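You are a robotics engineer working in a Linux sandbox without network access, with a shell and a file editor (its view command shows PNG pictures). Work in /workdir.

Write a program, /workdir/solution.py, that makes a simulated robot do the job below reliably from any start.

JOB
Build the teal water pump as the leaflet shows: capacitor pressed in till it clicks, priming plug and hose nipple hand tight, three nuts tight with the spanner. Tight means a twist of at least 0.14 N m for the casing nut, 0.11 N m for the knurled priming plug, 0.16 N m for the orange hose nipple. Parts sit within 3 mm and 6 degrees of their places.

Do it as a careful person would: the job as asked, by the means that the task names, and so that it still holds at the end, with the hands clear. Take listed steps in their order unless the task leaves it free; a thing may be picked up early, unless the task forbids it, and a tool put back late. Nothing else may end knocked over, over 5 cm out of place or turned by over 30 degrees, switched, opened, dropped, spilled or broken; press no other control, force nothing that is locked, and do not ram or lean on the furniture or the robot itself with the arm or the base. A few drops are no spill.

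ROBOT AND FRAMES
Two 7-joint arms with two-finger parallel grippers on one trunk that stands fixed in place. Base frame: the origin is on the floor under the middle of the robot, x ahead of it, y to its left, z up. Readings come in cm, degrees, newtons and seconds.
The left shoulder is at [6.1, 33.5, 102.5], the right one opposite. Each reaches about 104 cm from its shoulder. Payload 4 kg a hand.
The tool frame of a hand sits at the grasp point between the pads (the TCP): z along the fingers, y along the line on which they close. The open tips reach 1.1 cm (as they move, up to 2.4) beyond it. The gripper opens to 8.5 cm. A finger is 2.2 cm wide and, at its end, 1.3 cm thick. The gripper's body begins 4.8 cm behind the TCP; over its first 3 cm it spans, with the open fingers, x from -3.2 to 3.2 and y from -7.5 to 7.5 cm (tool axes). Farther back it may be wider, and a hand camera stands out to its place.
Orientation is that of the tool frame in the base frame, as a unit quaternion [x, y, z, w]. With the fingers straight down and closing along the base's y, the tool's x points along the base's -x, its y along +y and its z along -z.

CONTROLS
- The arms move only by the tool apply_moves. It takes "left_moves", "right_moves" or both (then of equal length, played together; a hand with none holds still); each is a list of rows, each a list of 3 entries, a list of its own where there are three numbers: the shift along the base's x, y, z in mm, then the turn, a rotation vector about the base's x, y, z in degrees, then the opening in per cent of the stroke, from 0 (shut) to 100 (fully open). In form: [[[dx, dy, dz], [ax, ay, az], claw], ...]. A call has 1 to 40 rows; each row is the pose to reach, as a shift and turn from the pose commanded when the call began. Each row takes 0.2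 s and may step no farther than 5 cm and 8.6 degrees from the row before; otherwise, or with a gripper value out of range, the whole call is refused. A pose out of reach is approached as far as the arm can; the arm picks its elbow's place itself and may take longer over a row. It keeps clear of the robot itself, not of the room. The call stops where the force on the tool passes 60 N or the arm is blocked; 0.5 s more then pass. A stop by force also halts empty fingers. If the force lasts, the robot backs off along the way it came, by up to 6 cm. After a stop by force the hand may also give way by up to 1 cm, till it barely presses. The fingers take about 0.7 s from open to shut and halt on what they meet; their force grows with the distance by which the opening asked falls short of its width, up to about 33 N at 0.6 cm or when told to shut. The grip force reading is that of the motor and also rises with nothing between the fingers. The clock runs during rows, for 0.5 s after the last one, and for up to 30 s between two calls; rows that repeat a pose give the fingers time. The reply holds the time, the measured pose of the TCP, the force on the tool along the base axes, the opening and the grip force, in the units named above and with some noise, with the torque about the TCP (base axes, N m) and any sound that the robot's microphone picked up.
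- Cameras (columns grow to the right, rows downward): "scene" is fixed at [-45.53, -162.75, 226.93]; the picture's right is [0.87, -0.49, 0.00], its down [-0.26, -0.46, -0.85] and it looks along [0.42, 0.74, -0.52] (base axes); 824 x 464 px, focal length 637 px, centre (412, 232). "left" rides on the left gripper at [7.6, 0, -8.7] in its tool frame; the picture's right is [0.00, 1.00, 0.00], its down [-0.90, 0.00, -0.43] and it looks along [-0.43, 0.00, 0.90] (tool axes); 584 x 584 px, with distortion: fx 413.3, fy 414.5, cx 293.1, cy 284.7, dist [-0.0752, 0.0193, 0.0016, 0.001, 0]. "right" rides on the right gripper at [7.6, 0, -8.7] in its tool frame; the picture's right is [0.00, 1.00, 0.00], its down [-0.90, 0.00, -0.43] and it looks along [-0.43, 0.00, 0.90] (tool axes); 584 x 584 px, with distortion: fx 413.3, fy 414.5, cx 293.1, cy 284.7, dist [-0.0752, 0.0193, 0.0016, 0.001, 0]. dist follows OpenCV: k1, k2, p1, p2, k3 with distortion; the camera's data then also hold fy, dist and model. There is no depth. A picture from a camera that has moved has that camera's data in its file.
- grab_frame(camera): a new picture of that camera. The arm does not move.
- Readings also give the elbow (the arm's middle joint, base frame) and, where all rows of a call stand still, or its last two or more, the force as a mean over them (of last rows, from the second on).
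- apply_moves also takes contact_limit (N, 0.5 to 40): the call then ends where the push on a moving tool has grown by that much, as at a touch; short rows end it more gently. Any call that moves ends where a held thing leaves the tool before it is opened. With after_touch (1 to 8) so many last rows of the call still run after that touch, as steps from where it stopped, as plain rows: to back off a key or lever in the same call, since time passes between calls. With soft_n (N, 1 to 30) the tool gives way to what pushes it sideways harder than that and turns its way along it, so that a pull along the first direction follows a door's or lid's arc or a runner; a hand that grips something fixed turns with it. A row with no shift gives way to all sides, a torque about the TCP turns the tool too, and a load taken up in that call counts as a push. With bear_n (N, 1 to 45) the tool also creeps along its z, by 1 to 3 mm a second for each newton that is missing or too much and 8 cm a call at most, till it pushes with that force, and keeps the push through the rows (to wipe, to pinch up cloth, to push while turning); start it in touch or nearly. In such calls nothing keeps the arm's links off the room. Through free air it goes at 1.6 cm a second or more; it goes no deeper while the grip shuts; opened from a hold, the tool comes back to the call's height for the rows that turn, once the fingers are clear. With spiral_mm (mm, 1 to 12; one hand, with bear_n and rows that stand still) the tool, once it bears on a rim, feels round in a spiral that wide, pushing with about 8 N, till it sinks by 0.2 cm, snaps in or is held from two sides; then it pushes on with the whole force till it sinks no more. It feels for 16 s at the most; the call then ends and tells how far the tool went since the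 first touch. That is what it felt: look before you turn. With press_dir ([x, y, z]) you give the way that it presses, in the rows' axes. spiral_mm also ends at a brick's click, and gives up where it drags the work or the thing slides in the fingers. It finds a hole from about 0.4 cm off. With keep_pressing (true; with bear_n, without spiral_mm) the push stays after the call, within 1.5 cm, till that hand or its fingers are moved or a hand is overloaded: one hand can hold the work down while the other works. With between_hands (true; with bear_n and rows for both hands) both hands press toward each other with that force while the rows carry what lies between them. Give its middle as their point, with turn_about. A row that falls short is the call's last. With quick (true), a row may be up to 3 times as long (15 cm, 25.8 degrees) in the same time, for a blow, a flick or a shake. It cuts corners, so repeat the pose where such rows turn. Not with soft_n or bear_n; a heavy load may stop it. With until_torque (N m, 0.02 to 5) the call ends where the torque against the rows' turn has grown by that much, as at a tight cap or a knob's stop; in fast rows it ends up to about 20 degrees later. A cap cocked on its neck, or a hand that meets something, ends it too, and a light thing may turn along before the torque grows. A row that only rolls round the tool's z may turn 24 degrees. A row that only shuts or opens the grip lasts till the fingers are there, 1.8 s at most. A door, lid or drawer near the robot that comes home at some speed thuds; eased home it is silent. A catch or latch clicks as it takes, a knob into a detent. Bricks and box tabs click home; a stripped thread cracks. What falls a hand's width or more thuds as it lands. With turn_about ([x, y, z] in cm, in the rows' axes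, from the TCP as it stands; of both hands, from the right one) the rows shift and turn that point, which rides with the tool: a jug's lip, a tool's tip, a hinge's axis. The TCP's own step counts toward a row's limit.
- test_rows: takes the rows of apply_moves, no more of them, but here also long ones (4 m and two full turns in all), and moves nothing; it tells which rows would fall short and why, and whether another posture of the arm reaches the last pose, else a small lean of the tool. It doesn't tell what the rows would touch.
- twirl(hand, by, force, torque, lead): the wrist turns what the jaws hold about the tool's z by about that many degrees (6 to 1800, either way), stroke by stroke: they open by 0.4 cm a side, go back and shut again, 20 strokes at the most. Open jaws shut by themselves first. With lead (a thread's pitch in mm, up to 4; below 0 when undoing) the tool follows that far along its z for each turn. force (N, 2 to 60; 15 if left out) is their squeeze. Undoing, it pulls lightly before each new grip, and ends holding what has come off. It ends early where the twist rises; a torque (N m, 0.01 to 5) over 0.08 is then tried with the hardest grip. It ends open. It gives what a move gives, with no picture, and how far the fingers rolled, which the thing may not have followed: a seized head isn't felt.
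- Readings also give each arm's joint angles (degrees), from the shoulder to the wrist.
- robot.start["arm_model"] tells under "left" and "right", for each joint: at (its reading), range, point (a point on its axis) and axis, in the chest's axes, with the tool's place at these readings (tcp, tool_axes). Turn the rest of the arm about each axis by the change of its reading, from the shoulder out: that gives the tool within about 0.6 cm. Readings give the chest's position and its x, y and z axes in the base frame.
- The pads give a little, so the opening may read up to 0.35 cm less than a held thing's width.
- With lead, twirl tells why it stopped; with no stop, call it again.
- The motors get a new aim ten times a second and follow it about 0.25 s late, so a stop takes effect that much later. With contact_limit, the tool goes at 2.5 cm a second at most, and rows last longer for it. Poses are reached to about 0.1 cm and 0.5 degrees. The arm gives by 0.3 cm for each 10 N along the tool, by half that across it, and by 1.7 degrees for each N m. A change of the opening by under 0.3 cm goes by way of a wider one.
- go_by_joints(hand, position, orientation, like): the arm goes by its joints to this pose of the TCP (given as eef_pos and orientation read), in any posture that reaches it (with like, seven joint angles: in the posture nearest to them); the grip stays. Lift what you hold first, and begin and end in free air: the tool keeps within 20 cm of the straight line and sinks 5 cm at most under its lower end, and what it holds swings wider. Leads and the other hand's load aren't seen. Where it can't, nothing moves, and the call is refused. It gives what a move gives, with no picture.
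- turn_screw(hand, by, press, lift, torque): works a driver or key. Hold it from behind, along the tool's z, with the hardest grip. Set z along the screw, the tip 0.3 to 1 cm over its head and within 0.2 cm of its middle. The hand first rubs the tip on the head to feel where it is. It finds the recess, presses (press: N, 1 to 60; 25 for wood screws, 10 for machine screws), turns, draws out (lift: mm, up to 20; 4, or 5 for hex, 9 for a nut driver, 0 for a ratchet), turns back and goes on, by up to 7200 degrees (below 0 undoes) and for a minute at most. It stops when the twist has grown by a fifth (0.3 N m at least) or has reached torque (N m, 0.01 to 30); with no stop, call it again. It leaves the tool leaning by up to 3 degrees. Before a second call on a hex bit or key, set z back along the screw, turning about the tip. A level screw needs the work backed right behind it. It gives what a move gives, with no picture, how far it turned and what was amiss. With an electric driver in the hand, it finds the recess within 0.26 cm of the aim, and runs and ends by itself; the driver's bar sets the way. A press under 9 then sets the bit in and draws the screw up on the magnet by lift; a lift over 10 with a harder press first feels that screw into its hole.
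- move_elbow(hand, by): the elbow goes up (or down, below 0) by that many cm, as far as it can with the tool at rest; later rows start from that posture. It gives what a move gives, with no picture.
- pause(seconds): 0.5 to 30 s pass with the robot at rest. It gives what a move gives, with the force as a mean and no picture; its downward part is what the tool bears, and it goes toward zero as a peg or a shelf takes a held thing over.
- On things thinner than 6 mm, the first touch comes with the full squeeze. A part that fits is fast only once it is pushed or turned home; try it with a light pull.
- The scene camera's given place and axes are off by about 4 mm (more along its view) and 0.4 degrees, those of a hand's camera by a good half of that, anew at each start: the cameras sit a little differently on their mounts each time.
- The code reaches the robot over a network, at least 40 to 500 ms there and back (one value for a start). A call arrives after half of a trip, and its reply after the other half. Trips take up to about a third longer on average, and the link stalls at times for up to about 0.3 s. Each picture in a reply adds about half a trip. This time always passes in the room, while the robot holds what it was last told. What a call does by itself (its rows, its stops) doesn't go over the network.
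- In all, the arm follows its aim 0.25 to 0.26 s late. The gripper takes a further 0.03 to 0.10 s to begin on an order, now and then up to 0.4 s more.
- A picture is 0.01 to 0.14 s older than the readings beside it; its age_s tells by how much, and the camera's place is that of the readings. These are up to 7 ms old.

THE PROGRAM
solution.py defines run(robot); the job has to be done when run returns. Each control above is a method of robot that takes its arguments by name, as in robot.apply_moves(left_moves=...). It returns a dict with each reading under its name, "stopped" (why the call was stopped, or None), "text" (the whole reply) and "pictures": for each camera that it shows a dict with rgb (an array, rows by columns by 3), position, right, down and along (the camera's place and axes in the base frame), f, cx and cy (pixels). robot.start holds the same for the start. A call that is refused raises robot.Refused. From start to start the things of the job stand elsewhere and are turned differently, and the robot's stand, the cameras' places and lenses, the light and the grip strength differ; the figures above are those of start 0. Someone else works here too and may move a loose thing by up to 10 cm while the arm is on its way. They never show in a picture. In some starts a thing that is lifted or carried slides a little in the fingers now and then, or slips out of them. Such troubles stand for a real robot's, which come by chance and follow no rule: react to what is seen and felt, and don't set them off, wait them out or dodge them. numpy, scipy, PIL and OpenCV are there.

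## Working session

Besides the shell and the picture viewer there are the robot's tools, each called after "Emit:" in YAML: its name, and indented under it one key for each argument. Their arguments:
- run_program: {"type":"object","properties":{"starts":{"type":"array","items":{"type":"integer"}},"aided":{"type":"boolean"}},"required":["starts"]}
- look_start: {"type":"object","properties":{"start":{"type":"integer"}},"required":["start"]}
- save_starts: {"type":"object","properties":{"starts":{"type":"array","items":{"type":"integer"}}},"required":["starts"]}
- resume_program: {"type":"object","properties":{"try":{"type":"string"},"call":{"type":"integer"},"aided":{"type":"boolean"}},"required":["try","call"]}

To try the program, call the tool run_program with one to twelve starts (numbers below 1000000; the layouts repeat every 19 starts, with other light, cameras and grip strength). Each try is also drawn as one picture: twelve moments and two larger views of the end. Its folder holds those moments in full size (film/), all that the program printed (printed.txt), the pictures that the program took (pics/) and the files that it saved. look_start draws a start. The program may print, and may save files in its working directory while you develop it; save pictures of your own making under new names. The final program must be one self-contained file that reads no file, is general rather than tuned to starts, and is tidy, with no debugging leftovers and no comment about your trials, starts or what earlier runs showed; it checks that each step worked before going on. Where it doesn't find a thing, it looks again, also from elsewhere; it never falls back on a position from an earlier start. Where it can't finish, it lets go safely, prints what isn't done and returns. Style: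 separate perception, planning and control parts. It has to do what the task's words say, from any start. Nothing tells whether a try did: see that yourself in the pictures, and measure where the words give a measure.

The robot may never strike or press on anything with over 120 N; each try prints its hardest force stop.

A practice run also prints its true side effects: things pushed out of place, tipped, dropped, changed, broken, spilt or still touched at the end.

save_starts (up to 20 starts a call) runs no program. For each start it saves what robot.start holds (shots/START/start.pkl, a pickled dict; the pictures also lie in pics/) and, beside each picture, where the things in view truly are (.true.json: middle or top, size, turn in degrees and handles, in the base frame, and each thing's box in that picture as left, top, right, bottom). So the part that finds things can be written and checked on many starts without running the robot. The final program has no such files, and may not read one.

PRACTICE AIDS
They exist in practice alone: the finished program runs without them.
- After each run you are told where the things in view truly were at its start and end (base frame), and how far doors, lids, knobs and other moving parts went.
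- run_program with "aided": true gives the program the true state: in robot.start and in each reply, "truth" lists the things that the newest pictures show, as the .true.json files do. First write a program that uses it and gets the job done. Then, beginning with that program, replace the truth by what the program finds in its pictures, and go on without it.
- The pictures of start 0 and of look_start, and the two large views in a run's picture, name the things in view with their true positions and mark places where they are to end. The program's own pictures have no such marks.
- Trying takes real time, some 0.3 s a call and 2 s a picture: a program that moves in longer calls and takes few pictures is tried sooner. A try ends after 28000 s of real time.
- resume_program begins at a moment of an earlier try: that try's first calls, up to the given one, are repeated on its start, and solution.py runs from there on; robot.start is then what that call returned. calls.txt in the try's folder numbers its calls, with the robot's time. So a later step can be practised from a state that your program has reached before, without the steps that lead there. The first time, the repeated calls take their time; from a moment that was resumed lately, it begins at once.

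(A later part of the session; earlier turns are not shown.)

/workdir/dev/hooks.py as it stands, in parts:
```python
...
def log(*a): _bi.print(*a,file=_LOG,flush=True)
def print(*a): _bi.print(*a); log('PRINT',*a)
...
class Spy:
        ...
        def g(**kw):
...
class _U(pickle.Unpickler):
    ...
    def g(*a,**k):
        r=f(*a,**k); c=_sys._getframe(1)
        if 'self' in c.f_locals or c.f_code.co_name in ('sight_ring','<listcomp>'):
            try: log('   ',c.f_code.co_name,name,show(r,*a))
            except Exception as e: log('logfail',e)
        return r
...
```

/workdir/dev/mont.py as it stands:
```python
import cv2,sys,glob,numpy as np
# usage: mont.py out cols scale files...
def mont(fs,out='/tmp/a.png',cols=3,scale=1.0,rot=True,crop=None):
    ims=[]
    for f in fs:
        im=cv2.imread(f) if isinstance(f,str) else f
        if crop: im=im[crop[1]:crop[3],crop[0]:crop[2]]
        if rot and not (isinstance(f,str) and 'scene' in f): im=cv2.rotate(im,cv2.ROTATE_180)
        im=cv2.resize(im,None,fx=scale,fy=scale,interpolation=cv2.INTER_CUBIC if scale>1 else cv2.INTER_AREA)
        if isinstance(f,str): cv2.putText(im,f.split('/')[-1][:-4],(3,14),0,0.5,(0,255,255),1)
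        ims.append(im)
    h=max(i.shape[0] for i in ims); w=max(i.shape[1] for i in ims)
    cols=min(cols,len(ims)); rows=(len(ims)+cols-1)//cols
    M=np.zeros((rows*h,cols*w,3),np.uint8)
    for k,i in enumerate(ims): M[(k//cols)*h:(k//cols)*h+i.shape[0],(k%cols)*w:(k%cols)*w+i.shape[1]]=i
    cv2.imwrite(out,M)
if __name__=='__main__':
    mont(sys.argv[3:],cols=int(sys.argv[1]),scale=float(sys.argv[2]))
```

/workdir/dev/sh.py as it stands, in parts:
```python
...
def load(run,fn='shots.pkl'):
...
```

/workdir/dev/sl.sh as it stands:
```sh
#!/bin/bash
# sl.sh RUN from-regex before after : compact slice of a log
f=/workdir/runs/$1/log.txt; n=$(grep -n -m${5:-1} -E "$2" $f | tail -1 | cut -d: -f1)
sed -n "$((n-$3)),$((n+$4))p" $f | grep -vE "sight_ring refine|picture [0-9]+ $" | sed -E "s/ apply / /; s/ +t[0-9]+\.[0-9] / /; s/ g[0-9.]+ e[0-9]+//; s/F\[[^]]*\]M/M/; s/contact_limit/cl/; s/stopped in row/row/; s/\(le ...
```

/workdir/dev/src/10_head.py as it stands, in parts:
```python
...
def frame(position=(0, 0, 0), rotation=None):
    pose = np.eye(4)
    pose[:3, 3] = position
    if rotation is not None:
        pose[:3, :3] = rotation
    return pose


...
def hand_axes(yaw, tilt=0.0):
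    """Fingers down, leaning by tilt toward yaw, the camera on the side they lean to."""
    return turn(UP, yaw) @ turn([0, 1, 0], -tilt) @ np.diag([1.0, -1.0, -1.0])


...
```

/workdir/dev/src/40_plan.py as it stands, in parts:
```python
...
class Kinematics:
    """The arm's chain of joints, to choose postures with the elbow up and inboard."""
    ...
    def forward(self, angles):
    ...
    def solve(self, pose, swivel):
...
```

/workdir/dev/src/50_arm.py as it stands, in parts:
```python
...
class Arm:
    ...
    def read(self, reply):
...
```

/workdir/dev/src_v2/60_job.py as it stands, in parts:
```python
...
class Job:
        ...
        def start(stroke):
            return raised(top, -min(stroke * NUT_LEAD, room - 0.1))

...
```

```bash
cd /workdir; W=210 dev/sl.sh 029_start2 "INJECT hose nipple" 0 200 | grep -E "INJECT|study|choose|PRINT|REFUSED|T nipple|nipple \[" | head -24 | cut -c1-230; echo; W=210 dev/sl.sh 029_start9 "INJECT gasket" 0 60 | grep -vE "go_by|detect" | cut -c1-230 | head -30
```

```text
INJECT hose nipple (62, 8) 0 near [60.  25.3 81.5]
#503 picture 77 T nipple [58.0,24.9,75.6] y-75.0 t108
    search study hose nipple at [60.  25.3 74.1] -> (60.21,25.49,76.39) y-71.1 l107.5 axis b-162 mid [58.08 24.78 75.68] s0.48
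    turn_over choose_lift [58.03 24.76 77.01] yaw -162 tilt 35 w3.3 set 73 cost 10
    turn_over choose_spot (49.79,7.44,76.06) y-20.0 l107.5
PRINT again: a place is out of the arm's reach
#548 picture 84 T nipple [58.1,24.7,75.5] y-75.0 t107
    search study hose nipple at [58.1 24.8 74.1] -> (60.25,25.37,76.35) y-72.6 l107.1 axis b-162 mid [58.11 24.68 75.66] s0.52
    turn_over choose_lift [58.06 24.66 76.99] yaw -162 tilt 35 w3.3 set 72 cost 10
    turn_over choose_spot (49.80,7.44,76.07) y-20.0 l107.9
PRINT again: a place is out of the arm's reach
#593 picture 91 T nipple [58.0,24.7,75.5] y-75.0 t107
    search study hose nipple at [58.  24.7 74.1] -> (60.18,25.37,76.36) y-71.5 l107.1 axis b-162 mid [58.04 24.67 75.67] s0.52
    turn_over choose_lift [57.99 24.65 77.  ] yaw -162 tilt 35 w3.3 set 72 cost 10
    turn_over choose_spot (49.80,7.44,76.07) y-20.0 l107.9
PRINT again: a place is out of the arm's reach
#638 picture 98 T nipple [58.1,24.7,75.5] y-76.0 t107
    search study hose nipple at [58.  24.7 74.1] -> (60.21,25.32,76.35) y-72.7 l107.1 axis b-162 mid [58.07 24.63 75.66] s0.52
    turn_over choose_lift [58.02 24.61 76.98] yaw -162 tilt 35 w3.3 set 72 cost 10
    turn_over choose_spot (49.79,7.44,76.07) y-20.0 l107.9
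PRINT again: a place is out of the arm's reach
    search study hose nipple at [58.1 24.7 74.1] -> (60.27,25.30,76.35) y-72.5 l107.2 axis b-162 mid [58.14 24.6  75.66] s0.51
    turn_over choose_lift [58.09 24.58 76.98] yaw -162 tilt 35 w3.3 set 72 cost 10
    turn_over choose_spot (49.79,7.44,76.07) y-20.0 l107.8


INJECT gasket rise 5 near [56.2 51.3 91.2]
#77 [2] [0.0,0.0,0.0] r0.0 c100 -> [52.2,51.39,93.19] y-89.8 l0.1 M[-0.23,0.09,-0.04] T[0.0,0.02,0.01] w8.51 
#79 [19] [-11.2,6.4,-91.7] r1.6 c100 {'cl': 12} -> [53.49,51.09,92.96] y-2.2 l25.4 F[-0.7,1.0,1.2] T[-0.04,-0.08,0.0] w8.51 the left forearm leant on something,up to 60 N | row 2 : the arm was blocked (forearm 
PRINT again: the hand met something on its way
#80 [2] [0.0,0.0,0.0] r0.0 c100 -> [53.51,51.1,93.0] y-2.2 l25.4 M[0.05,-0.06,0.03] T[0.01,-0.03,0.0] w8.51 the left forearm leant on something,up to 11 N
#82 [19] [-10.8,8.8,-91.1] r1.7 c100 {'cl': 12} -> [53.66,51.04,93.0] y-2.3 l25.8 F[-0.1,0.6,-1.2] T[0.04,-0.06,0.02] w8.51 the left forearm leant on something,up to 59 N | row 3 : the arm was blocked (forearm 
PRINT again: the hand met something on its way
#83 [2] [0.0,0.0,0.0] r0.0 c100 -> [53.67,51.06,93.02] y-2.3 l25.8 M[-0.28,0.07,0.0] T[0.01,0.0,0.02] w8.51 the left forearm leant on something,up to 9 N
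#85 [19] [-9.6,10.8,-89.3] r1.9 c100 {'cl': 12} -> [53.72,51.02,92.98] y-2.1 l25.8 F[0.1,1.1,-0.2] T[-0.01,-0.02,0.04] w8.51 the left forearm leant on something,up to 65 N | row 3 : the arm was blocked (forearm
PRINT again: the hand met something on its way
#86 [2] [0.0,0.0,0.0] r0.0 c100 -> [53.74,51.0,93.05] y-2.2 l26.0 M[0.14,-0.02,-0.34] T[-0.02,0.05,0.02] w8.51 the left forearm leant on something,up to 9 N
#88 [19] [-10.5,11.6,-89.6] r1.9 c100 {'cl': 12} -> [54.86,50.2,92.69] y-2.2 l26.0 F[0.8,0.5,0.7] T[0.02,0.01,0.04] w8.51 the left forearm leant on something,up to 66 N | row 3 : the arm was blocked (forearm on
PRINT again: the hand met something on its way
#89 [2] [0.0,0.0,0.0] r0.0 c100 -> [54.86,50.19,92.7] y-2.2 l26.0 M[0.13,-0.16,-0.07] T[-0.01,0.0,-0.03] w8.51 
#91 [18] [-8.1,11.3,-87.7] r1.9 c100 {'cl': 12} -> [53.64,50.97,92.69] y-1.9 l25.8 F[2.5,-3.6,-3.7] T[0.28,0.11,0.11] w8.51 the left forearm leant on something,up to 69 N | row 3 : the arm was blocked (forearm 
PRINT again: the hand met something on its way
#92 [2] [0.0,0.0,0.0] r0.0 c100 -> [53.62,50.93,92.74] y-1.9 l25.9 M[-0.29,-0.17,-0.01] T[0.02,0.02,-0.02] w8.51 the left forearm leant on something,up to 23 N
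#94 [18] [-7.2,14.7,-86.0] r2.0 c100 {'cl': 12} -> [53.75,50.73,92.7] y-2.8 l26.1 F[-0.2,-0.1,0.1] T[0.07,-0.01,0.03] w8.51 the left forearm leant on something,up to 66 N | row 3 : the arm was blocked (forearm 
PRINT again: the hand met something on its way
CASEFAIL gasket Failed('again')
CASE nut transit call 94 real 381
    fetch choose_grasp (np.float64(1.6165194860030851), 0.0)
#96 [23] [0.0,0.0,-113.0] r0.0 c100 {'cl': 12} -> [61.5,12.58,81.8] y1.5 l0.2 F[-0.3,-0.4,0.6] T[-0.01,-0.04,0.01] w8.51 
#97 [2] [0.0,0.0,0.0] r0.0 c27 -> [61.51,12.58,81.84] y1.5 l0.2 M[-0.03,-0.05,0.01] T[-0.01,0.01,-0.03] w2.27 
PRINT first: it was not where it had been
#100 [3] [0.0,0.0,40.0] r0.0 c27 -> [61.45,12.6,85.94] y1.5 l0.3 F[-0.1,-0.2,0.3] T[0.01,-0.02,0.04] w2.27 
    fetch choose_grasp (np.float64(-57.426301468679526), 0.0)
#101 [3] [-0.1,0.1,73.0] r0.4 c27 -> [61.45,12.53,93.14] y1.5 l0.3 F[0.1,-0.4,-0.7] T[0.02,-0.01,0.03] w2.27 
#103 [23] [0.0,0.0,-113.0] r0.0 c27 {'cl': 12} -> [61.4,11.8,81.77] y-57.3 l0.1 F[-0.3,-1.2,0.2] T[0.0,0.03,0.0] w2.27 
```

```bash
cd /workdir; cat dev/sh.py; cat dev/pt.py; cat dev/ed.py
```

```text
import pickle,sys,cv2,numpy as np,glob
sys.path.insert(0,'/workdir/dev')
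from mont import mont
def load(run,fn='shots.pkl'):
    f=open(sorted(glob.glob(f'/workdir/runs/{run}') or glob.glob(f'/workdir/runs/{run}_*'))[0]+'/'+fn,'rb'); S=[]
    while True:
        try: o=pickle.load(f)
        except Exception: break
        S+= o if isinstance(o,list) else [o]
    for p in S:
        if 'png' in p: p['rgb']=cv2.imdecode(p['png'],1)
    return S
if __name__=='__main__':
    S=load(sys.argv[1]); cols=int(sys.argv[2]); sc=float(sys.argv[3])
    idx=[int(i) for i in sys.argv[4].split(',')] if len(sys.argv)>4 else range(len(S))
    crop=[int(i) for i in sys.argv[5].split(',')] if len(sys.argv)>5 else None
    ims=[]
    for i in idx:
        im=cv2.cvtColor(S[i]['rgb'],cv2.COLOR_RGB2BGR).copy()
        if crop: im=im[crop[1]:crop[3],crop[0]:crop[2]].copy()
        cv2.putText(im,f"{i} {S[i]['tag']}",(3,14),0,0.5,(0,255,255),1); ims.append(im)
    mont(ims,cols=cols,scale=sc,rot=False)
# load the program's modules for offline use
import glob,sys,pickle,time
sys.path.insert(0,'/workdir/dev')
from mont import mont
from sh import load
exec(''.join(open(f).read() for f in sorted(glob.glob('/workdir/dev/src/*.py'))))
def mkview(p,mount=None):
    mount=p.get('mount',np.eye(4)) if mount is None else mount
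    v=View(p,frame(p['tcp'],Rotation.from_quat(p['quat']).as_matrix()),p['width'],mount); v.tag=p.get('tag'); v.truth=p.get('truth'); return v
def overlay(v,items,scale=2,crop=None,mask=False):
    im=cv2.cvtColor(v.rgb,cv2.COLOR_RGB2BGR).copy()
    if mask: im[cv2.morphologyEx(v.clear,cv2.MORPH_GRADIENT,np.ones((2,2)))>0]=(255,0,255)
    im=cv2.resize(im,None,fx=scale,fy=scale,interpolation=cv2.INTER_CUBIC); allp=[]
    for o,pose in items:
        P,_=o.seen_from(place(inverse(pose),v.eye)); uv=(v.project(place(pose,P))+.5)*scale-.5; allp.append(uv)
        for u in uv: cv2.circle(im,tuple(np.round(u*4).astype(int)),4,(0,255,0),-1,cv2.LINE_AA,2)
    if crop:
        c=(np.vstack(allp).min(0)+np.vstack(allp).max(0))/2; im=cv2.getRectSubPix(im,(crop,crop),(float(int(c[0])),float(int(c[1]))))
    return im
def fmt(p): return f"({p[0,3]:.2f},{p[1,3]:.2f},{p[2,3]:.2f}) yaw {yaw_of(p):.1f} lean {lean_of(p):.1f}"
NAMES={'teal pump housing':HOUSING,'pump rotor':ROTOR,'pump bearing':BEARING,'end shield':SHIELD,'red gasket':GASKET,'shaft seal':SEAL,'brass impeller':IMPELLER,'teal pump casing':CASING,'pump capacitor':CAPACITOR,'casing nut':NUT,'knurled priming plug':PLUG,'orange hose nipple':NIPPLE,'spanner':SPANNER}
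OFF={'teal pump housing':(1.5,0),'end shield':(-0.95,0),'teal pump casing':(-0.8,0.95)}
def true_poses(v):
    out=[]
    for t in v.truth or []:
        p=NAMES.get(t['name'])
        if p is None or t.get('tilt',0)>4: continue
        yaw=t.get('yaw',-90)+90; c=np.array(t['centre'],float); o=OFF.get(t['name'],(0,0))
        if p is SPANNER: yaw-=90; o=(-7.65,0)
        out.append((p,upright(c+turn(UP,yaw)@[*o,0]-UP*(t['centre'][2]-t['foot_top_z'][0]),yaw)))
    return out
H='dev/src/10_head.py'; M='dev/src/20_parts.py'; V='dev/src/30_percept.py'; P='dev/src/40_plan.py'; A='dev/src/50_arm.py'; J='dev/src/60_job.py'
def sub(fn,a,b,n=1):
    s=open(fn).read(); assert s.count(a)>=1,(fn,a)
    if n: assert s.count(a)==n,(fn,a,s.count(a))
    open(fn,'w').write(s.replace(a,b))
def block(fn,start,end,new):
    """replace from the line holding start up to (not including) end"""
    s=open(fn).read(); assert s.count(start)==1,(start,s.count(start)); i=s.index(start); j=s.index(end,i+len(start)) if end else len(s)
    open(fn,'w').write(s[:i]+new+s[j:])
```

```bash
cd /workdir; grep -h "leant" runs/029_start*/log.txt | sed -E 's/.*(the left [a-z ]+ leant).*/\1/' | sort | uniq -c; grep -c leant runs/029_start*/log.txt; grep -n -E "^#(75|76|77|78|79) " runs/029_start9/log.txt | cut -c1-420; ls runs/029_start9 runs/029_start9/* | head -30
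```

```text
     20 the left forearm leant
runs/029_start1/log.txt:0
runs/029_start10/log.txt:0
runs/029_start12/log.txt:3
runs/029_start13/log.txt:0
runs/029_start15/log.txt:0
runs/029_start2/log.txt:0
runs/029_start3/log.txt:0
runs/029_start4/log.txt:0
runs/029_start5/log.txt:0
runs/029_start6/log.txt:0
runs/029_start7/log.txt:0
runs/029_start9/log.txt:17
119:#75 apply [9] [0.0,0.0,121.0] r0.0 c15  t229.0 -> [52.21,51.4,93.2] y-89.8 l0.1 F[0.0,0.3,0.2]M[0.05,0.02,0.38] T[0.0,0.0,0.0] w1.36 g0.1 e33 
120:#76 pause   t231.9 -> [52.2,51.4,93.19] y-89.8 l0.1 F[0.6,0.4,-0.6]M[0.0,0.01,-0.1] T[-0.04,0.0,-0.02] w1.36 g0.0 e33 
122:#77 apply [2] [0.0,0.0,0.0] r0.0 c100  t233.8 -> [52.2,51.39,93.19] y-89.8 l0.1 F[-0.7,0.0,0.2]M[-0.23,0.09,-0.04] T[0.0,0.02,0.01] w8.51 g0.2 e33 
123:#78 go_by   t237.6 -> [53.56,51.44,93.08] y-1.8 l25.3 F[0.2,-0.8,0.5] T[0.03,0.01,0.04] w8.51 g0.0 e33 the left forearm leant on something,up to 51 N
124:#79 apply [19] [-11.2,6.4,-91.7] r1.6 c100 {'contact_limit': 12} t238.9 -> [53.49,51.09,92.96] y-2.2 l25.4 F[-0.7,1.0,1.2] T[-0.04,-0.08,0.0] w8.51 g0.1 e33 the left forearm leant on something,up to 60 N | stopped in row 2 (left hand): the arm was blocked (forearm on something outside); the commanded pose is now the measured one
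runs/029_start9/calls.txt
runs/029_start9/film.png
runs/029_start9/log.txt
runs/029_start9/printed.txt
runs/029_start9/shots.pkl
runs/029_start9/solution.py

runs/029_start9:
calls.txt
ck
film.png
log.txt
printed.txt
shots.pkl
solution.py

runs/029_start9/ck:
0000.pkl
```

```bash
cd /workdir; grep -n "leant" runs/029_start12/log.txt | cut -c1-330; grep -h "leant" runs/0[0-2]*/log.txt | grep -v "^#(8|9)[0-9] " | sed -E 's/.*-> (\[[^]]*\] y[-0-9.]+ l[0-9.]+).* (e[0-9]+) (the left [a-z ]+ leant).*/\1 \2 \3/' | sort | uniq | cut -c1-200 | head -50; ls shots/9 shots/9/pics
```

```text
320:#286 apply [4] [-0.5,0.4,92.3] r0.3 c100  t678.4 -> [52.49,49.2,93.27] y-0.1 l25.7 F[0.3,0.6,0.5] T[-0.03,-0.01,-0.02] w8.51 g0.1 e33 the left forearm leant on something,up to 8 N
325:#292 go_by   t689.2 -> [47.33,45.24,93.16] y0.0 l25.5 F[0.2,-0.7,-0.1] T[-0.02,0.02,-0.05] w8.51 g0.0 e32 the left forearm leant on something,up to 30 N
331:#297 go_by   t702.6 -> [55.61,51.29,93.21] y55.1 l14.3 F[0.1,-0.7,0.5] T[0.03,0.03,-0.01] w8.51 g0.1 e32 the left forearm leant on something,up to 11 N
#296 apply [16] [2.1,75.2,0.0] r40.5 c0  t444.5 -> [65.29,32.91,80.58] y-24.2 l31.8 F[-1.3,5.6,-4.3] T[-0.53,0.12,0.4] w3.65 g31.0 q3,4=-26,105 the left upper arm leant on something,up to 62 N | stopp
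[45.77,38.36,89.33] y-3.7 l37.0 e35 the left forearm leant
[45.9,37.99,92.66] y-4.1 l36.9 e34 the left forearm leant
[45.96,35.24,93.1] y-4.3 l35.7 e34 the left forearm leant
[46.01,35.53,90.14] y-4.2 l35.7 e35 the left forearm leant
[46.25,38.75,89.45] y-4.0 l37.7 e35 the left forearm leant
[46.31,38.32,92.79] y-4.4 l37.7 e34 the left forearm leant
[46.47,36.19,92.91] y-4.5 l36.0 e34 the left forearm leant
[46.53,36.44,90.06] y-4.3 l36.1 e35 the left forearm leant
[47.14,35.75,93.16] y-30.3 l49.8 e35 the left wrist leant
[47.33,45.24,93.16] y0.0 l25.5 e32 the left forearm leant
[47.65,39.33,89.46] y-4.0 l38.0 e35 the left forearm leant
[47.94,35.37,91.81] y-30.6 l50.1 e35 the left wrist leant
[47.95,35.38,91.86] y-30.6 l50.1 e35 the left wrist leant
[47.98,35.45,93.03] y-30.4 l49.8 e35 the left wrist leant
[48.03,35.3,93.16] y-30.6 l50.1 e35 the left wrist leant
[48.55,42.03,89.83] y-4.5 l39.0 e35 the left forearm leant
[48.71,41.67,92.46] y-5.0 l38.8 e34 the left forearm leant
[49.08,31.81,93.04] y-10.0 l41.2 e33 the left forearm leant
[49.21,31.87,91.39] y-10.0 l41.4 e34 the left forearm leant
[49.49,41.92,89.73] y-4.6 l38.8 e35 the left forearm leant
[51.13,41.96,98.96] y0.1 l24.8 e34 the left forearm leant
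[51.62,34.18,91.29] y-11.0 l41.9 e33 the left forearm leant
[51.66,34.38,93.26] y-10.9 l41.9 e33 the left forearm leant
[51.81,29.16,93.16] y0.1 l25.4 e31 the left forearm leant
[51.85,35.5,91.32] y-8.9 l40.3 e35 the left forearm leant
[52.15,49.85,102.37] y-12.0 l21.6 e36 the left forearm leant
[52.22,51.34,93.14] y-89.8 l0.3 e33 the left forearm leant
[52.25,51.18,101.66] y-18.2 l19.8 e36 the left forearm leant
[52.49,49.2,93.27] y-0.1 l25.7 e33 the left forearm leant
[52.74,48.56,93.17] y-90.2 l0.2 e34 the left wrist leant
[52.95,48.62,93.12] y0.1 l25.4 e37 the left forearm leant
[52.99,34.81,93.02] y-12.8 l43.1 e34 the left forearm leant
[53.0,54.06,100.89] y-22.8 l18.7 e36 the left forearm leant
[53.06,49.84,104.26] y-0.9 l24.6 e36 the left forearm leant
[53.09,35.01,91.92] y-13.1 l43.2 e34 the left forearm leant
[53.09,50.29,103.33] y-3.9 l23.2 e36 the left forearm leant
[53.16,50.61,92.51] y-1.9 l25.0 e32 the left forearm leant
[53.25,50.95,92.68] y-1.7 l25.0 e32 the left forearm leant
[53.3,49.52,104.59] y-1.6 l25.4 e36 the left forearm leant
[53.34,52.01,93.18] y-90.2 l0.2 e34 the left forearm leant
[53.4,51.0,92.84] y-1.9 l25.2 e32 the left forearm leant
[53.49,50.92,92.87] y-1.9 l25.4 e33 the left forearm leant
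[53.49,51.09,92.96] y-2.2 l25.4 e33 the left forearm leant
[53.51,51.1,93.0] y-2.2 l25.4 e33 the left forearm leant
[53.52,51.2,93.02] y-1.9 l25.4 e32 the left forearm leant
[53.56,30.3,93.16] y0.1 l25.3 e31 the left forearm leant
[53.56,51.44,93.08] y-1.8 l25.3 e33 the left forearm leant
[53.58,28.52,93.17] y-0.2 l25.4 e30 the left forearm leant
[53.62,50.93,92.74] y-1.9 l25.9 e32 the left forearm leant
shots/9:
pics
start.pkl

shots/9/pics:
000_left.json
000_left.png
000_left.true.json
000_right.json
000_right.png
000_right.true.json
000_scene.json
000_scene.png
000_scene.true.json
```

View /workdir/start0/pics/000_scene.png

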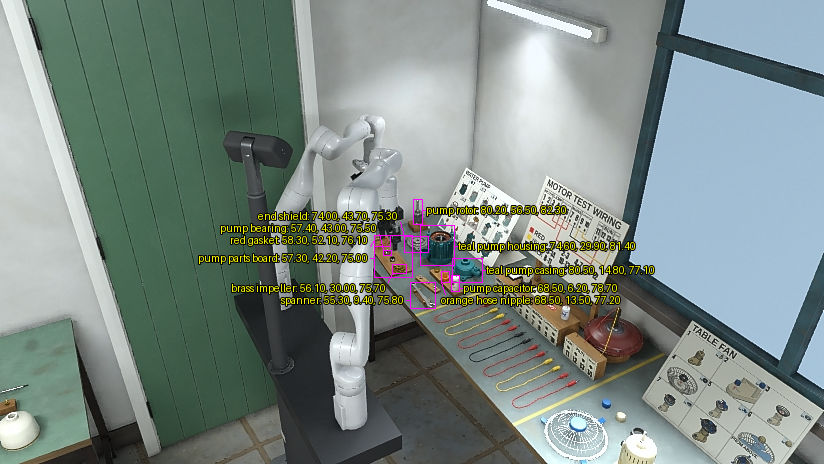

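```bash
cd /workdir; grep -c leant runs/0[0-2]*/log.txt | grep -v ":0"; cat > /tmp/k1.py <<'E'
exec(open('dev/pt.py').read())
import re
st=pickle.load(open('shots/9/start.pkl','rb'))
K=Kinematics(st['arm_model']['left'],np.array(st['chest position']))
print(np.round(K.points,1)); print(np.round(K.axes,2)); print(K.rest,K.range.tolist())
def show(x,y,z,yaw,tilt,e):
    pose=frame((x,y,z),hand_axes(yaw,tilt)); best=None
    for sw in range(-40,80,2):
        a=K.solve(pose,sw)
        if a is None: continue
        pts=K.forward(a)[1]
        if best is None or abs(pts[3,1]-e)<best[0]: best=(abs(pts[3,1]-e),a,pts)
    print((x,y,z,yaw,tilt),np.round(best[1]),np.round(best[2][3:],1).tolist())
show(53.56,51.44,93.08,-1.8,25.3,33); show(52.49,49.2,93.27,0,25.7,33); show(52.2,51.39,93.19,-89.8,0,33); show(47.33,45.24,93.16,0,25.5,32); show(55.61,51.29,93.21,55,14.3,32)
show(45.96,35.24,93.1,-4.3,35.7,34);show(51.13,41.96,98.96,0,24.8,34)
E
python3 /tmp/k1.py
```

```text
runs/014_start0/log.txt:1
runs/028_start0/log.txt:9
runs/028_start12/log.txt:12
runs/028_start13/log.txt:5
runs/028_start15/log.txt:7
runs/028_start16/log.txt:6
runs/028_start17/log.txt:7
runs/028_start2/log.txt:11
runs/028_start3/log.txt:8
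runs/028_start5/log.txt:8
runs/028_start7/log.txt:12
runs/028_start9/log.txt:7
runs/029_start12/log.txt:3
runs/029_start9/log.txt:17
[[  6.   33.   89.7]
 [  6.   33.5 102.5]
 [ 16.8  33.  120.6]
 [ 27.8  31.4 138.5]
 [ 44.7  43.3 135.4]
 [ 53.1  49.5 133.9]
 [ 53.1  49.5 117.2]]
[[ 0.    0.   -1.  ]
 [ 0.1   0.99  0.  ]
 [ 0.51 -0.05  0.86]
 [-0.52  0.78  0.35]
 [ 0.79  0.59 -0.14]
 [-0.6   0.8   0.  ]
 [ 0.    0.   -1.  ]]
[   5.89   30.62   43.77   75.36  -20.84   82.05 -143.37] [[-175.0, 175.0], [-126.0, 126.0], [-175.0, 175.0], [2.0, 145.0], [-175.0, 175.0], [-117.0, 117.0], [-175.0, 175.0]]
(53.56, 51.44, 93.08, -1.8, 25.3) [  2.  25.  42. 111. -52.  41.  74.] [[24.2, 33.1, 140.5], [35.0, 45.4, 127.5], [40.3, 51.9, 121.0], [47.5, 51.6, 105.9]]
(52.49, 49.2, 93.27, 0, 25.7) [  3.  21.  38. 115. -49.  35.  69.] [[21.6, 32.9, 141.6], [33.3, 43.5, 128.0], [39.0, 49.2, 121.1], [46.3, 49.2, 106.1]]
(52.2, 51.39, 93.19, -89.8, 0) [  1.  34.  38.  87. -22.  66. 131.] [[30.1, 33.1, 137.0], [44.8, 45.1, 128.4], [52.2, 51.4, 124.1], [52.2, 51.4, 107.4]]
(47.33, 45.24, 93.16, 0, 25.5) [ 10.  13.  40. 125. -46.  29.  66.] [[16.1, 32.0, 143.3], [28.1, 40.6, 128.5], [34.0, 45.3, 121.1], [41.2, 45.2, 106.0]]
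(55.61, 51.29, 93.21, 55, 14.3) [  5.  30.  30.  94.  -9.  48. -30.] [[27.3, 31.8, 138.8], [43.2, 40.4, 128.4], [51.2, 45.0, 123.2], [53.6, 48.4, 107.0]]
(45.96, 35.24, 93.1, -4.3, 35.7) [ -6.   6.   4. 140. -95.   9. 106.] [[10.5, 34.0, 144.3], [22.1, 35.5, 127.0], [28.0, 36.6, 118.3], [37.7, 35.9, 104.7]]
(51.13, 41.96, 98.96, 0, 24.8) [ -4.   9.  14. 114. -17.  35.  29.] [[12.8, 34.0, 144.0], [29.7, 39.1, 132.8], [38.1, 42.0, 127.1], [45.2, 41.9, 111.9]]
```

```bash
cd /workdir; for s in 12 2; do grep -B1 "leant" runs/028_start$s/log.txt | grep "^#" | sed -E 's/ F\[.* e([0-9]+)/ e\1/' | cut -c1-200 | head -22; echo; done
```

```text
#93 apply [1] [-0.5,0.7,19.7] r0.2 c100  t202.7 -> [59.61,42.46,93.17] y49.9 l0.2 e35 
#94 go_by   t209.4 -> [45.77,38.36,89.33] y-3.7 l37.0 e35 the left forearm leant on something,up to 61 N | stopped (left hand): the arm was blocked (forearm on something outside); the commanded pose i
#95 apply [2] [0.0,0.0,38.2] r0.0 c100  t211.0 -> [45.9,37.99,92.66] y-4.1 l36.9 e34 the left forearm leant on something,up to 36 N
#96 go_by   t215.8 -> [74.13,44.04,93.13] y-0.2 l0.3 e37 the left forearm leant on something,up to 35 N
#125 apply [1] [-2.3,-0.4,12.7] r0.3 c100  t264.3 -> [73.82,46.29,93.07] y50.1 l0.3 e36 
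#126 go_by   t272.9 -> [66.36,48.32,93.1] y-30.6 l49.8 e35 the left forearm leant on something,up to 35 N
#127 apply [4] [0.0,0.0,-19.7] r0.0 c100 {'contact_limit': 12} t274.4 -> [66.35,48.35,91.76] y-31.2 l50.1 e35 the left wrist leant on something,up to 35 N
#128 pause   t275.6 -> [66.35,48.35,91.76] y-31.2 l50.1 e35 the left wrist leant on something,up to 29 N
#130 apply [1] [0.0,0.0,13.9] r0.0 c100  t276.8 -> [66.01,48.24,92.08] y-30.0 l49.6 e35 the left wrist leant on something,up to 32 N
#131 go_by   t281.8 -> [52.74,48.56,93.17] y-90.2 l0.2 e34 the left wrist leant on something,up to 28 N
#149 go_by   t316.7 -> [52.95,48.62,93.12] y0.1 l25.4 e37 the left forearm leant on something,up to 10 N
#186 apply [1] [-0.6,0.2,17.7] r0.2 c100  t374.3 -> [60.34,36.38,93.01] y49.9 l0.2 e33 
#187 go_by   t381.7 -> [49.21,31.87,91.39] y-10.0 l41.4 e34 the left forearm leant on something,up to 57 N | stopped (left hand): the arm was blocked (forearm on something outside); the commanded pose
#188 apply [1] [0.0,0.0,17.6] r0.0 c100  t382.6 -> [49.08,31.81,93.04] y-10.0 l41.2 e33 the left forearm leant on something,up to 24 N
#189 go_by   t388.9 -> [55.06,26.32,93.17] y-0.2 l25.4 e29 the left forearm leant on something,up to 13 N

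#120 apply [1] [-0.3,-0.2,12.7] r0.2 c100  t242.3 -> [71.8,43.99,93.2] y50.2 l0.2 e36 
#121 go_by   t252.0 -> [61.72,44.97,93.02] y-31.0 l49.4 e36 the left forearm leant on something,up to 66 N | stopped (left hand): the arm was blocked (forearm on something outside); the commanded pose
#136 apply [2] [0.0,0.0,0.0] r0.0 c100  t280.3 -> [52.96,55.2,93.24] y-90.0 l0.1 e32 
#137 go_by   t284.3 -> [53.0,54.06,100.89] y-22.8 l18.7 e36 the left forearm leant on something,up to 61 N | stopped (left hand): the arm was blocked (forearm on something outside); the commanded pose
#138 go_by   t288.3 -> [57.14,39.88,93.12] y-0.2 l0.3 e34 the left forearm leant on something,up to 13 N
#165 apply [1] [-0.5,-0.3,17.7] r0.1 c100  t329.3 -> [59.85,42.78,93.23] y50.1 l0.1 e36 
#166 go_by   t335.9 -> [46.25,38.75,89.45] y-4.0 l37.7 e35 the left forearm leant on something,up to 62 N | stopped (left hand): the arm was blocked (forearm on something outside); the commanded pose 
#167 apply [2] [0.0,0.0,37.0] r0.0 c100  t336.9 -> [46.31,38.32,92.79] y-4.4 l37.7 e34 the left forearm leant on something,up to 36 N
#168 go_by   t341.6 -> [54.12,32.86,93.14] y0.1 l25.2 e32 the left forearm leant on something,up to 30 N
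#203 apply [1] [0.8,-0.2,17.7] r0.3 c100  t396.4 -> [59.94,33.82,93.21] y50.1 l0.3 e31 
#204 go_by   t406.8 -> [47.98,35.45,93.03] y-30.4 l49.8 e35 the left wrist leant on something,up to 53 N
#205 apply [4] [0.0,0.0,-15.7] r0.0 c100 {'contact_limit': 12} t408.2 -> [47.95,35.38,91.86] y-30.6 l50.1 e35 the left wrist leant on something,up to 49 N
#206 pause   t409.3 -> [47.94,35.37,91.81] y-30.6 l50.1 e35 the left wrist leant on something,up to 38 N
#208 apply [1] [-1.1,-6.7,15.7] r0.6 c100  t410.4 -> [48.03,35.3,93.16] y-30.6 l50.1 e35 the left wrist leant on something,up to 33 N
#209 go_by   t419.5 -> [61.48,10.79,93.14] y-0.3 l0.2 e20 the left wrist leant on something,up to 8 N
```

```bash
cd /workdir; python3 - <<'E'
import cv2,json,numpy as np
ims=[]
for s in (9,12):
    im=cv2.imread(f'shots/{s}/pics/000_scene.png'); j=json.load(open(f'shots/{s}/pics/000_scene.json'))
    if s==9: print(j)
    P=np.array(j['position']);R=np.array([j['right'],j['down'],j['along']])
    def pr(p):
        l=R@(np.array(p,float)-P); return (j['f']*l[0]/l[2]+j['cx'],j['f']*l[1]/l[2]+j['cy'])
    im=cv2.resize(im,None,fx=2,fy=2,interpolation=cv2.INTER_CUBIC)
    for x,y,c in ((40,61.5,(0,0,255)),(30,61.5,(255,0,0)),(40,56.5,(0,255,255))):
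        cv2.line(im,tuple(int(2*v+.5) for v in pr((x,y,0))),tuple(int(2*v+.5) for v in pr((x,y,200))),c,1,cv2.LINE_AA)
    ims.append(im[:,350:1000])
cv2.imwrite('/tmp/a.png',np.hstack(ims))
E
```

```text
{'position': [-81.26, -221.74, 115.21], 'right': [0.8473, -0.5312, 0.0], 'down': [-0.0401, -0.0639, -0.9972], 'along': [0.5296, 0.8449, -0.0754], 'f': 637.4, 'cx': 412.0, 'cy': 232.0, 'age_s': 0.075}
```

View /tmp/a.png

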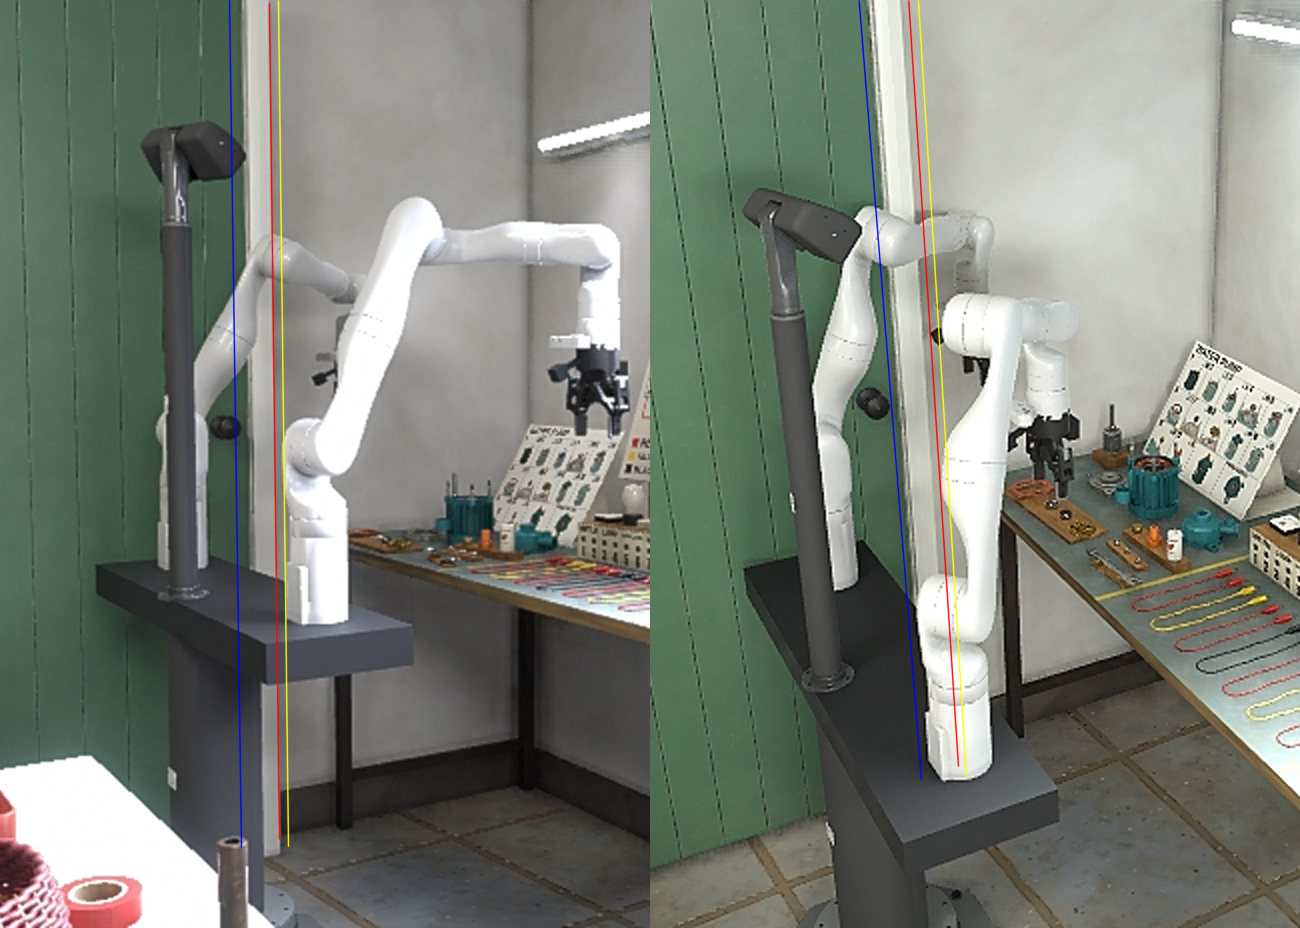

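```bash
cd /workdir; cat > dev/case.sh <<'E'
#!/bin/bash
# case.sh RUN "CASE regex" [max lines]: the essentials of one drill case
awk -v pat="$2" '$0~"^CASE "pat{f=1;print;next} f&&/^CASE /{exit} f' /workdir/runs/$1/log.txt | awk '/INJECT/{g=1} g' | grep -E "INJECT|study|choose|PRINT|REFUSED|GOT|picture [0-9]+ T|stopped|leant|thud|spot (detect|refine)" | sed -E "s/ apply / /; s/ +t[0-9]+\.[0-9] / /; s/ g[0-9.]+ e[0-9]+//; s/ T\[[^]]*\]//; s/contact_limit/cl/; s/stopped in row/row/; s/\(left hand\).*//; s/np.float64//g; s/([0-9]\.[0-9]{2})[0-9]+/\1/g; s/^ +//" | cut -c1-${W:-150} | head -${3:-30}
E
chmod +x dev/case.sh; dev/case.sh 029_start9 "capacitor" 22; echo; dev/case.sh 029_start10 "capacitor" 22;  echo; dev/case.sh 029_start10 "end shield" 26
```

```text
INJECT capacitor (70, 8, -28) 0 near [64.9 24.5 81.7]
#363 picture 54 T capacitor [65.8,25.1,75.5] y-76.0 t90; nut [71.2,24.9,74.3] y-56.0 t0
search study capacitor at [64.9 24.5 74. ] -> (68.55,25.79,75.57) y-75.9 l90.0 axis b-166 mid [65.73 25.08 75.57] s0.74
turn_over choose_lift [63.93 24.62 76.57] yaw 14 tilt 62 w3.0 set -28 cost 5
turn_over choose_spot (52.00,23.50,78.77) y0.0 l152.0
#391 [16] [0.0,0.0,-40.0] r0.0 c53 {'cl': 5} -> [64.02,24.61,78.46] y14.3 l62.1 F[0.7,0.4,0.8] w4.51 row 12 
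PRINT again: the fingers met something
search study capacitor at [65.7 25.1 74. ] -> (68.57,25.80,75.59) y104.2 l90.5 axis b-166 mid [65.76 25.09 75.56] s0.75
turn_over choose_lift [63.96 24.63 76.56] yaw 14 tilt 62 w3.0 set -28 cost 5
turn_over choose_spot (52.01,23.50,78.76) y0.0 l151.5
#426 [16] [0.0,0.0,-40.0] r0.0 c53 {'cl': 5} -> [64.03,24.67,78.42] y13.8 l62.0 F[-0.2,0.0,0.4] w4.53 row 12 
PRINT again: the fingers met something
#433 picture 68 T holder [61.5,11.6,74.7] y-89.0 t0
search study capacitor at [65.8 25.1 74. ] -> (68.57,25.78,75.58) y-75.9 l90.5 axis b-166 mid [65.76 25.07 75.55] s0.75
turn_over choose_lift [63.95 24.62 76.55] yaw 14 tilt 62 w3.0 set -28 cost 5
turn_over choose_spot (53.51,22.00,78.76) y0.0 l151.5
#461 [16] [0.0,0.0,-40.0] r0.0 c53 {'cl': 5} -> [64.03,24.66,78.35] y14.3 l61.9 F[0.1,0.0,-0.4] w4.52 row 12 
PRINT again: the fingers met something
#468 picture 75 T rotor [56.5,20.1,76.2] y89.0 t90; nut [61.4,16.2,75.5] y-89.0 t0; nut [61.6,7.2,75.5] y-89.0 t0
search study capacitor at [65.8 25.1 74. ] -> (68.56,25.79,75.59) y-75.9 l90.2 axis b-166 mid [65.75 25.08 75.58] s0.74
turn_over choose_lift [63.94 24.63 76.58] yaw 14 tilt 62 w3.0 set -28 cost 5
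turn_over choose_spot (52.00,23.50,78.77) y0.0 l151.8

INJECT capacitor transit 6 near [72.3 24.9 93.5]
#393 picture 67 T capacitor [76.3,22.5,75.5] y-97.0 t90
search study capacitor at [72.3 24.9 74.1] -> (75.25,27.03,74.88) y-5.8 l94.4 axis b-96 mid [74.95 24.15 74.66] s0.34
search study capacitor at [66.4 51.7 74.1] -> (68.10,53.68,76.48) y-174.3 l102.6 axis b-84 mid [68.38 50.87 75.84] s0.26
search study capacitor at [70.6 51.4 74.1] -> (68.08,53.63,76.82) y-175.9 l104.5 axis b-86 mid [68.27 50.83 76.09] s0.27
search study capacitor at [76.4 22.4 74.1] -> (73.34,22.92,75.56) y-96.8 l89.8 axis b-7 mid [76.21 22.58 75.57] s0.66
turn_over choose_lift [76.21 22.58 77.21] yaw -97 tilt 0 w5.8 set 0 cost 49
turn_over choose_spot (67.49,38.51,77.24) y40.0 l180.0
#476 [16] [0.0,0.0,-40.0] r0.0 c86 {'cl': 5} -> [76.13,22.37,81.15] y-96.6 l0.5 F[-1.9,-1.7,0.9] w7.31 row 4 
PRINT again: the fingers met something
search study capacitor at [76.2 22.6 74.1] -> (73.32,22.93,75.56) y-96.9 l90.2 axis b-7 mid [76.2  22.58 75.55] s0.66
turn_over choose_lift [76.2  22.58 77.19] yaw -97 tilt 0 w5.8 set 0 cost 49
turn_over choose_spot (67.49,38.51,77.24) y40.0 l180.0
#507 [16] [0.0,0.0,-40.0] r0.0 c86 {'cl': 5} -> [76.13,22.46,81.12] y-96.6 l0.8 F[-0.7,-2.2,0.3] w7.33 row 3 
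PRINT again: the fingers met something
#513 picture 94 T housing [76.6,29.7,81.4] y-89.0 t0
search study capacitor at [76.2 22.6 74.1] -> (73.32,22.93,75.49) y-96.9 l89.8 axis b-7 mid [76.2  22.58 75.5 ] s0.65
turn_over choose_lift [76.2  22.58 77.15] yaw -97 tilt 0 w5.8 set 0 cost 49
turn_over choose_spot (67.49,38.51,77.24) y40.0 l180.0
#538 [16] [0.0,0.0,-40.0] r0.0 c86 {'cl': 5} -> [76.14,22.41,81.12] y-96.5 l0.8 F[-0.2,-1.3,-0.7] w7.36 row 3 
PRINT again: the fingers met something
search study capacitor at [76.2 22.6 74.1] -> (73.32,22.93,75.53) y-96.9 l89.4 axis b-7 mid [76.2  22.58 75.56] s0.66

INJECT end shield transit 5 near [72.5 32.8 91.9]
#233 picture 40 T housing [76.6,29.6,81.4] y-89.0 t0; bearing [56.8,42.2,75.5] y-98.0 t0; shield [67.9,49.9,75.3] y-135.0 t180; gasket [55.5,52.4,75.9
search study end shield at [72.5 32.8 74.1] -> (70.09,29.06,75.43) y47.5 l1.6 axis b71 mid [70.1  29.1  76.73] s0.10
search study end shield at [66.8 51.4 74.1] -> (68.55,49.20,74.69) y14.5 l0.0 axis b0 mid [68.55 49.2  75.99] s0.49
fetch choose_grasp ((0.0), 0.0)
spot detect end shield (68.57,49.21,74.69) y14.6 l0.0 s0.44
PRINT again: the fingers did not close on it
fetch choose_grasp ((-30.0), 0.0)
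spot detect end shield (69.17,48.73,74.69) y-34.4 l0.0 s0.18
PRINT again: it was not where it had been
#300 picture 53 T lead [62.4,-29.2,74.2] yNone tNone
search study end shield at [68.6 49.2 74.1] -> (68.55,49.21,74.70) y14.5 l0.0 axis b0 mid [68.55 49.21 76.  ] s0.50
fetch choose_grasp ((0.0), 0.0)
spot detect end shield (68.59,49.19,74.70) y14.6 l0.0 s0.44
PRINT again: the fingers did not close on it
fetch choose_grasp ((-30.0), 0.0)
spot detect end shield (69.19,48.73,74.70) y-34.4 l0.0 s0.18
PRINT again: it was not where it had been
search study end shield at [68.6 49.2 74.1] -> (68.54,49.21,74.72) y14.5 l0.0 axis b0 mid [68.54 49.21 76.02] s0.50
fetch choose_grasp ((-30.0), 0.0)
spot detect end shield (69.22,48.73,74.72) y-33.9 l0.0 s0.17
PRINT again: it was not where it had been
search study end shield at [68.5 49.2 74.1] -> (68.54,49.21,74.70) y14.4 l0.0 axis b0 mid [68.54 49.21 76.  ] s0.49
fetch choose_grasp ((-30.0), 0.0)
spot detect end shield (69.21,48.72,74.70) y-34.0 l0.0 s0.17
PRINT again: it was not where it had been
```

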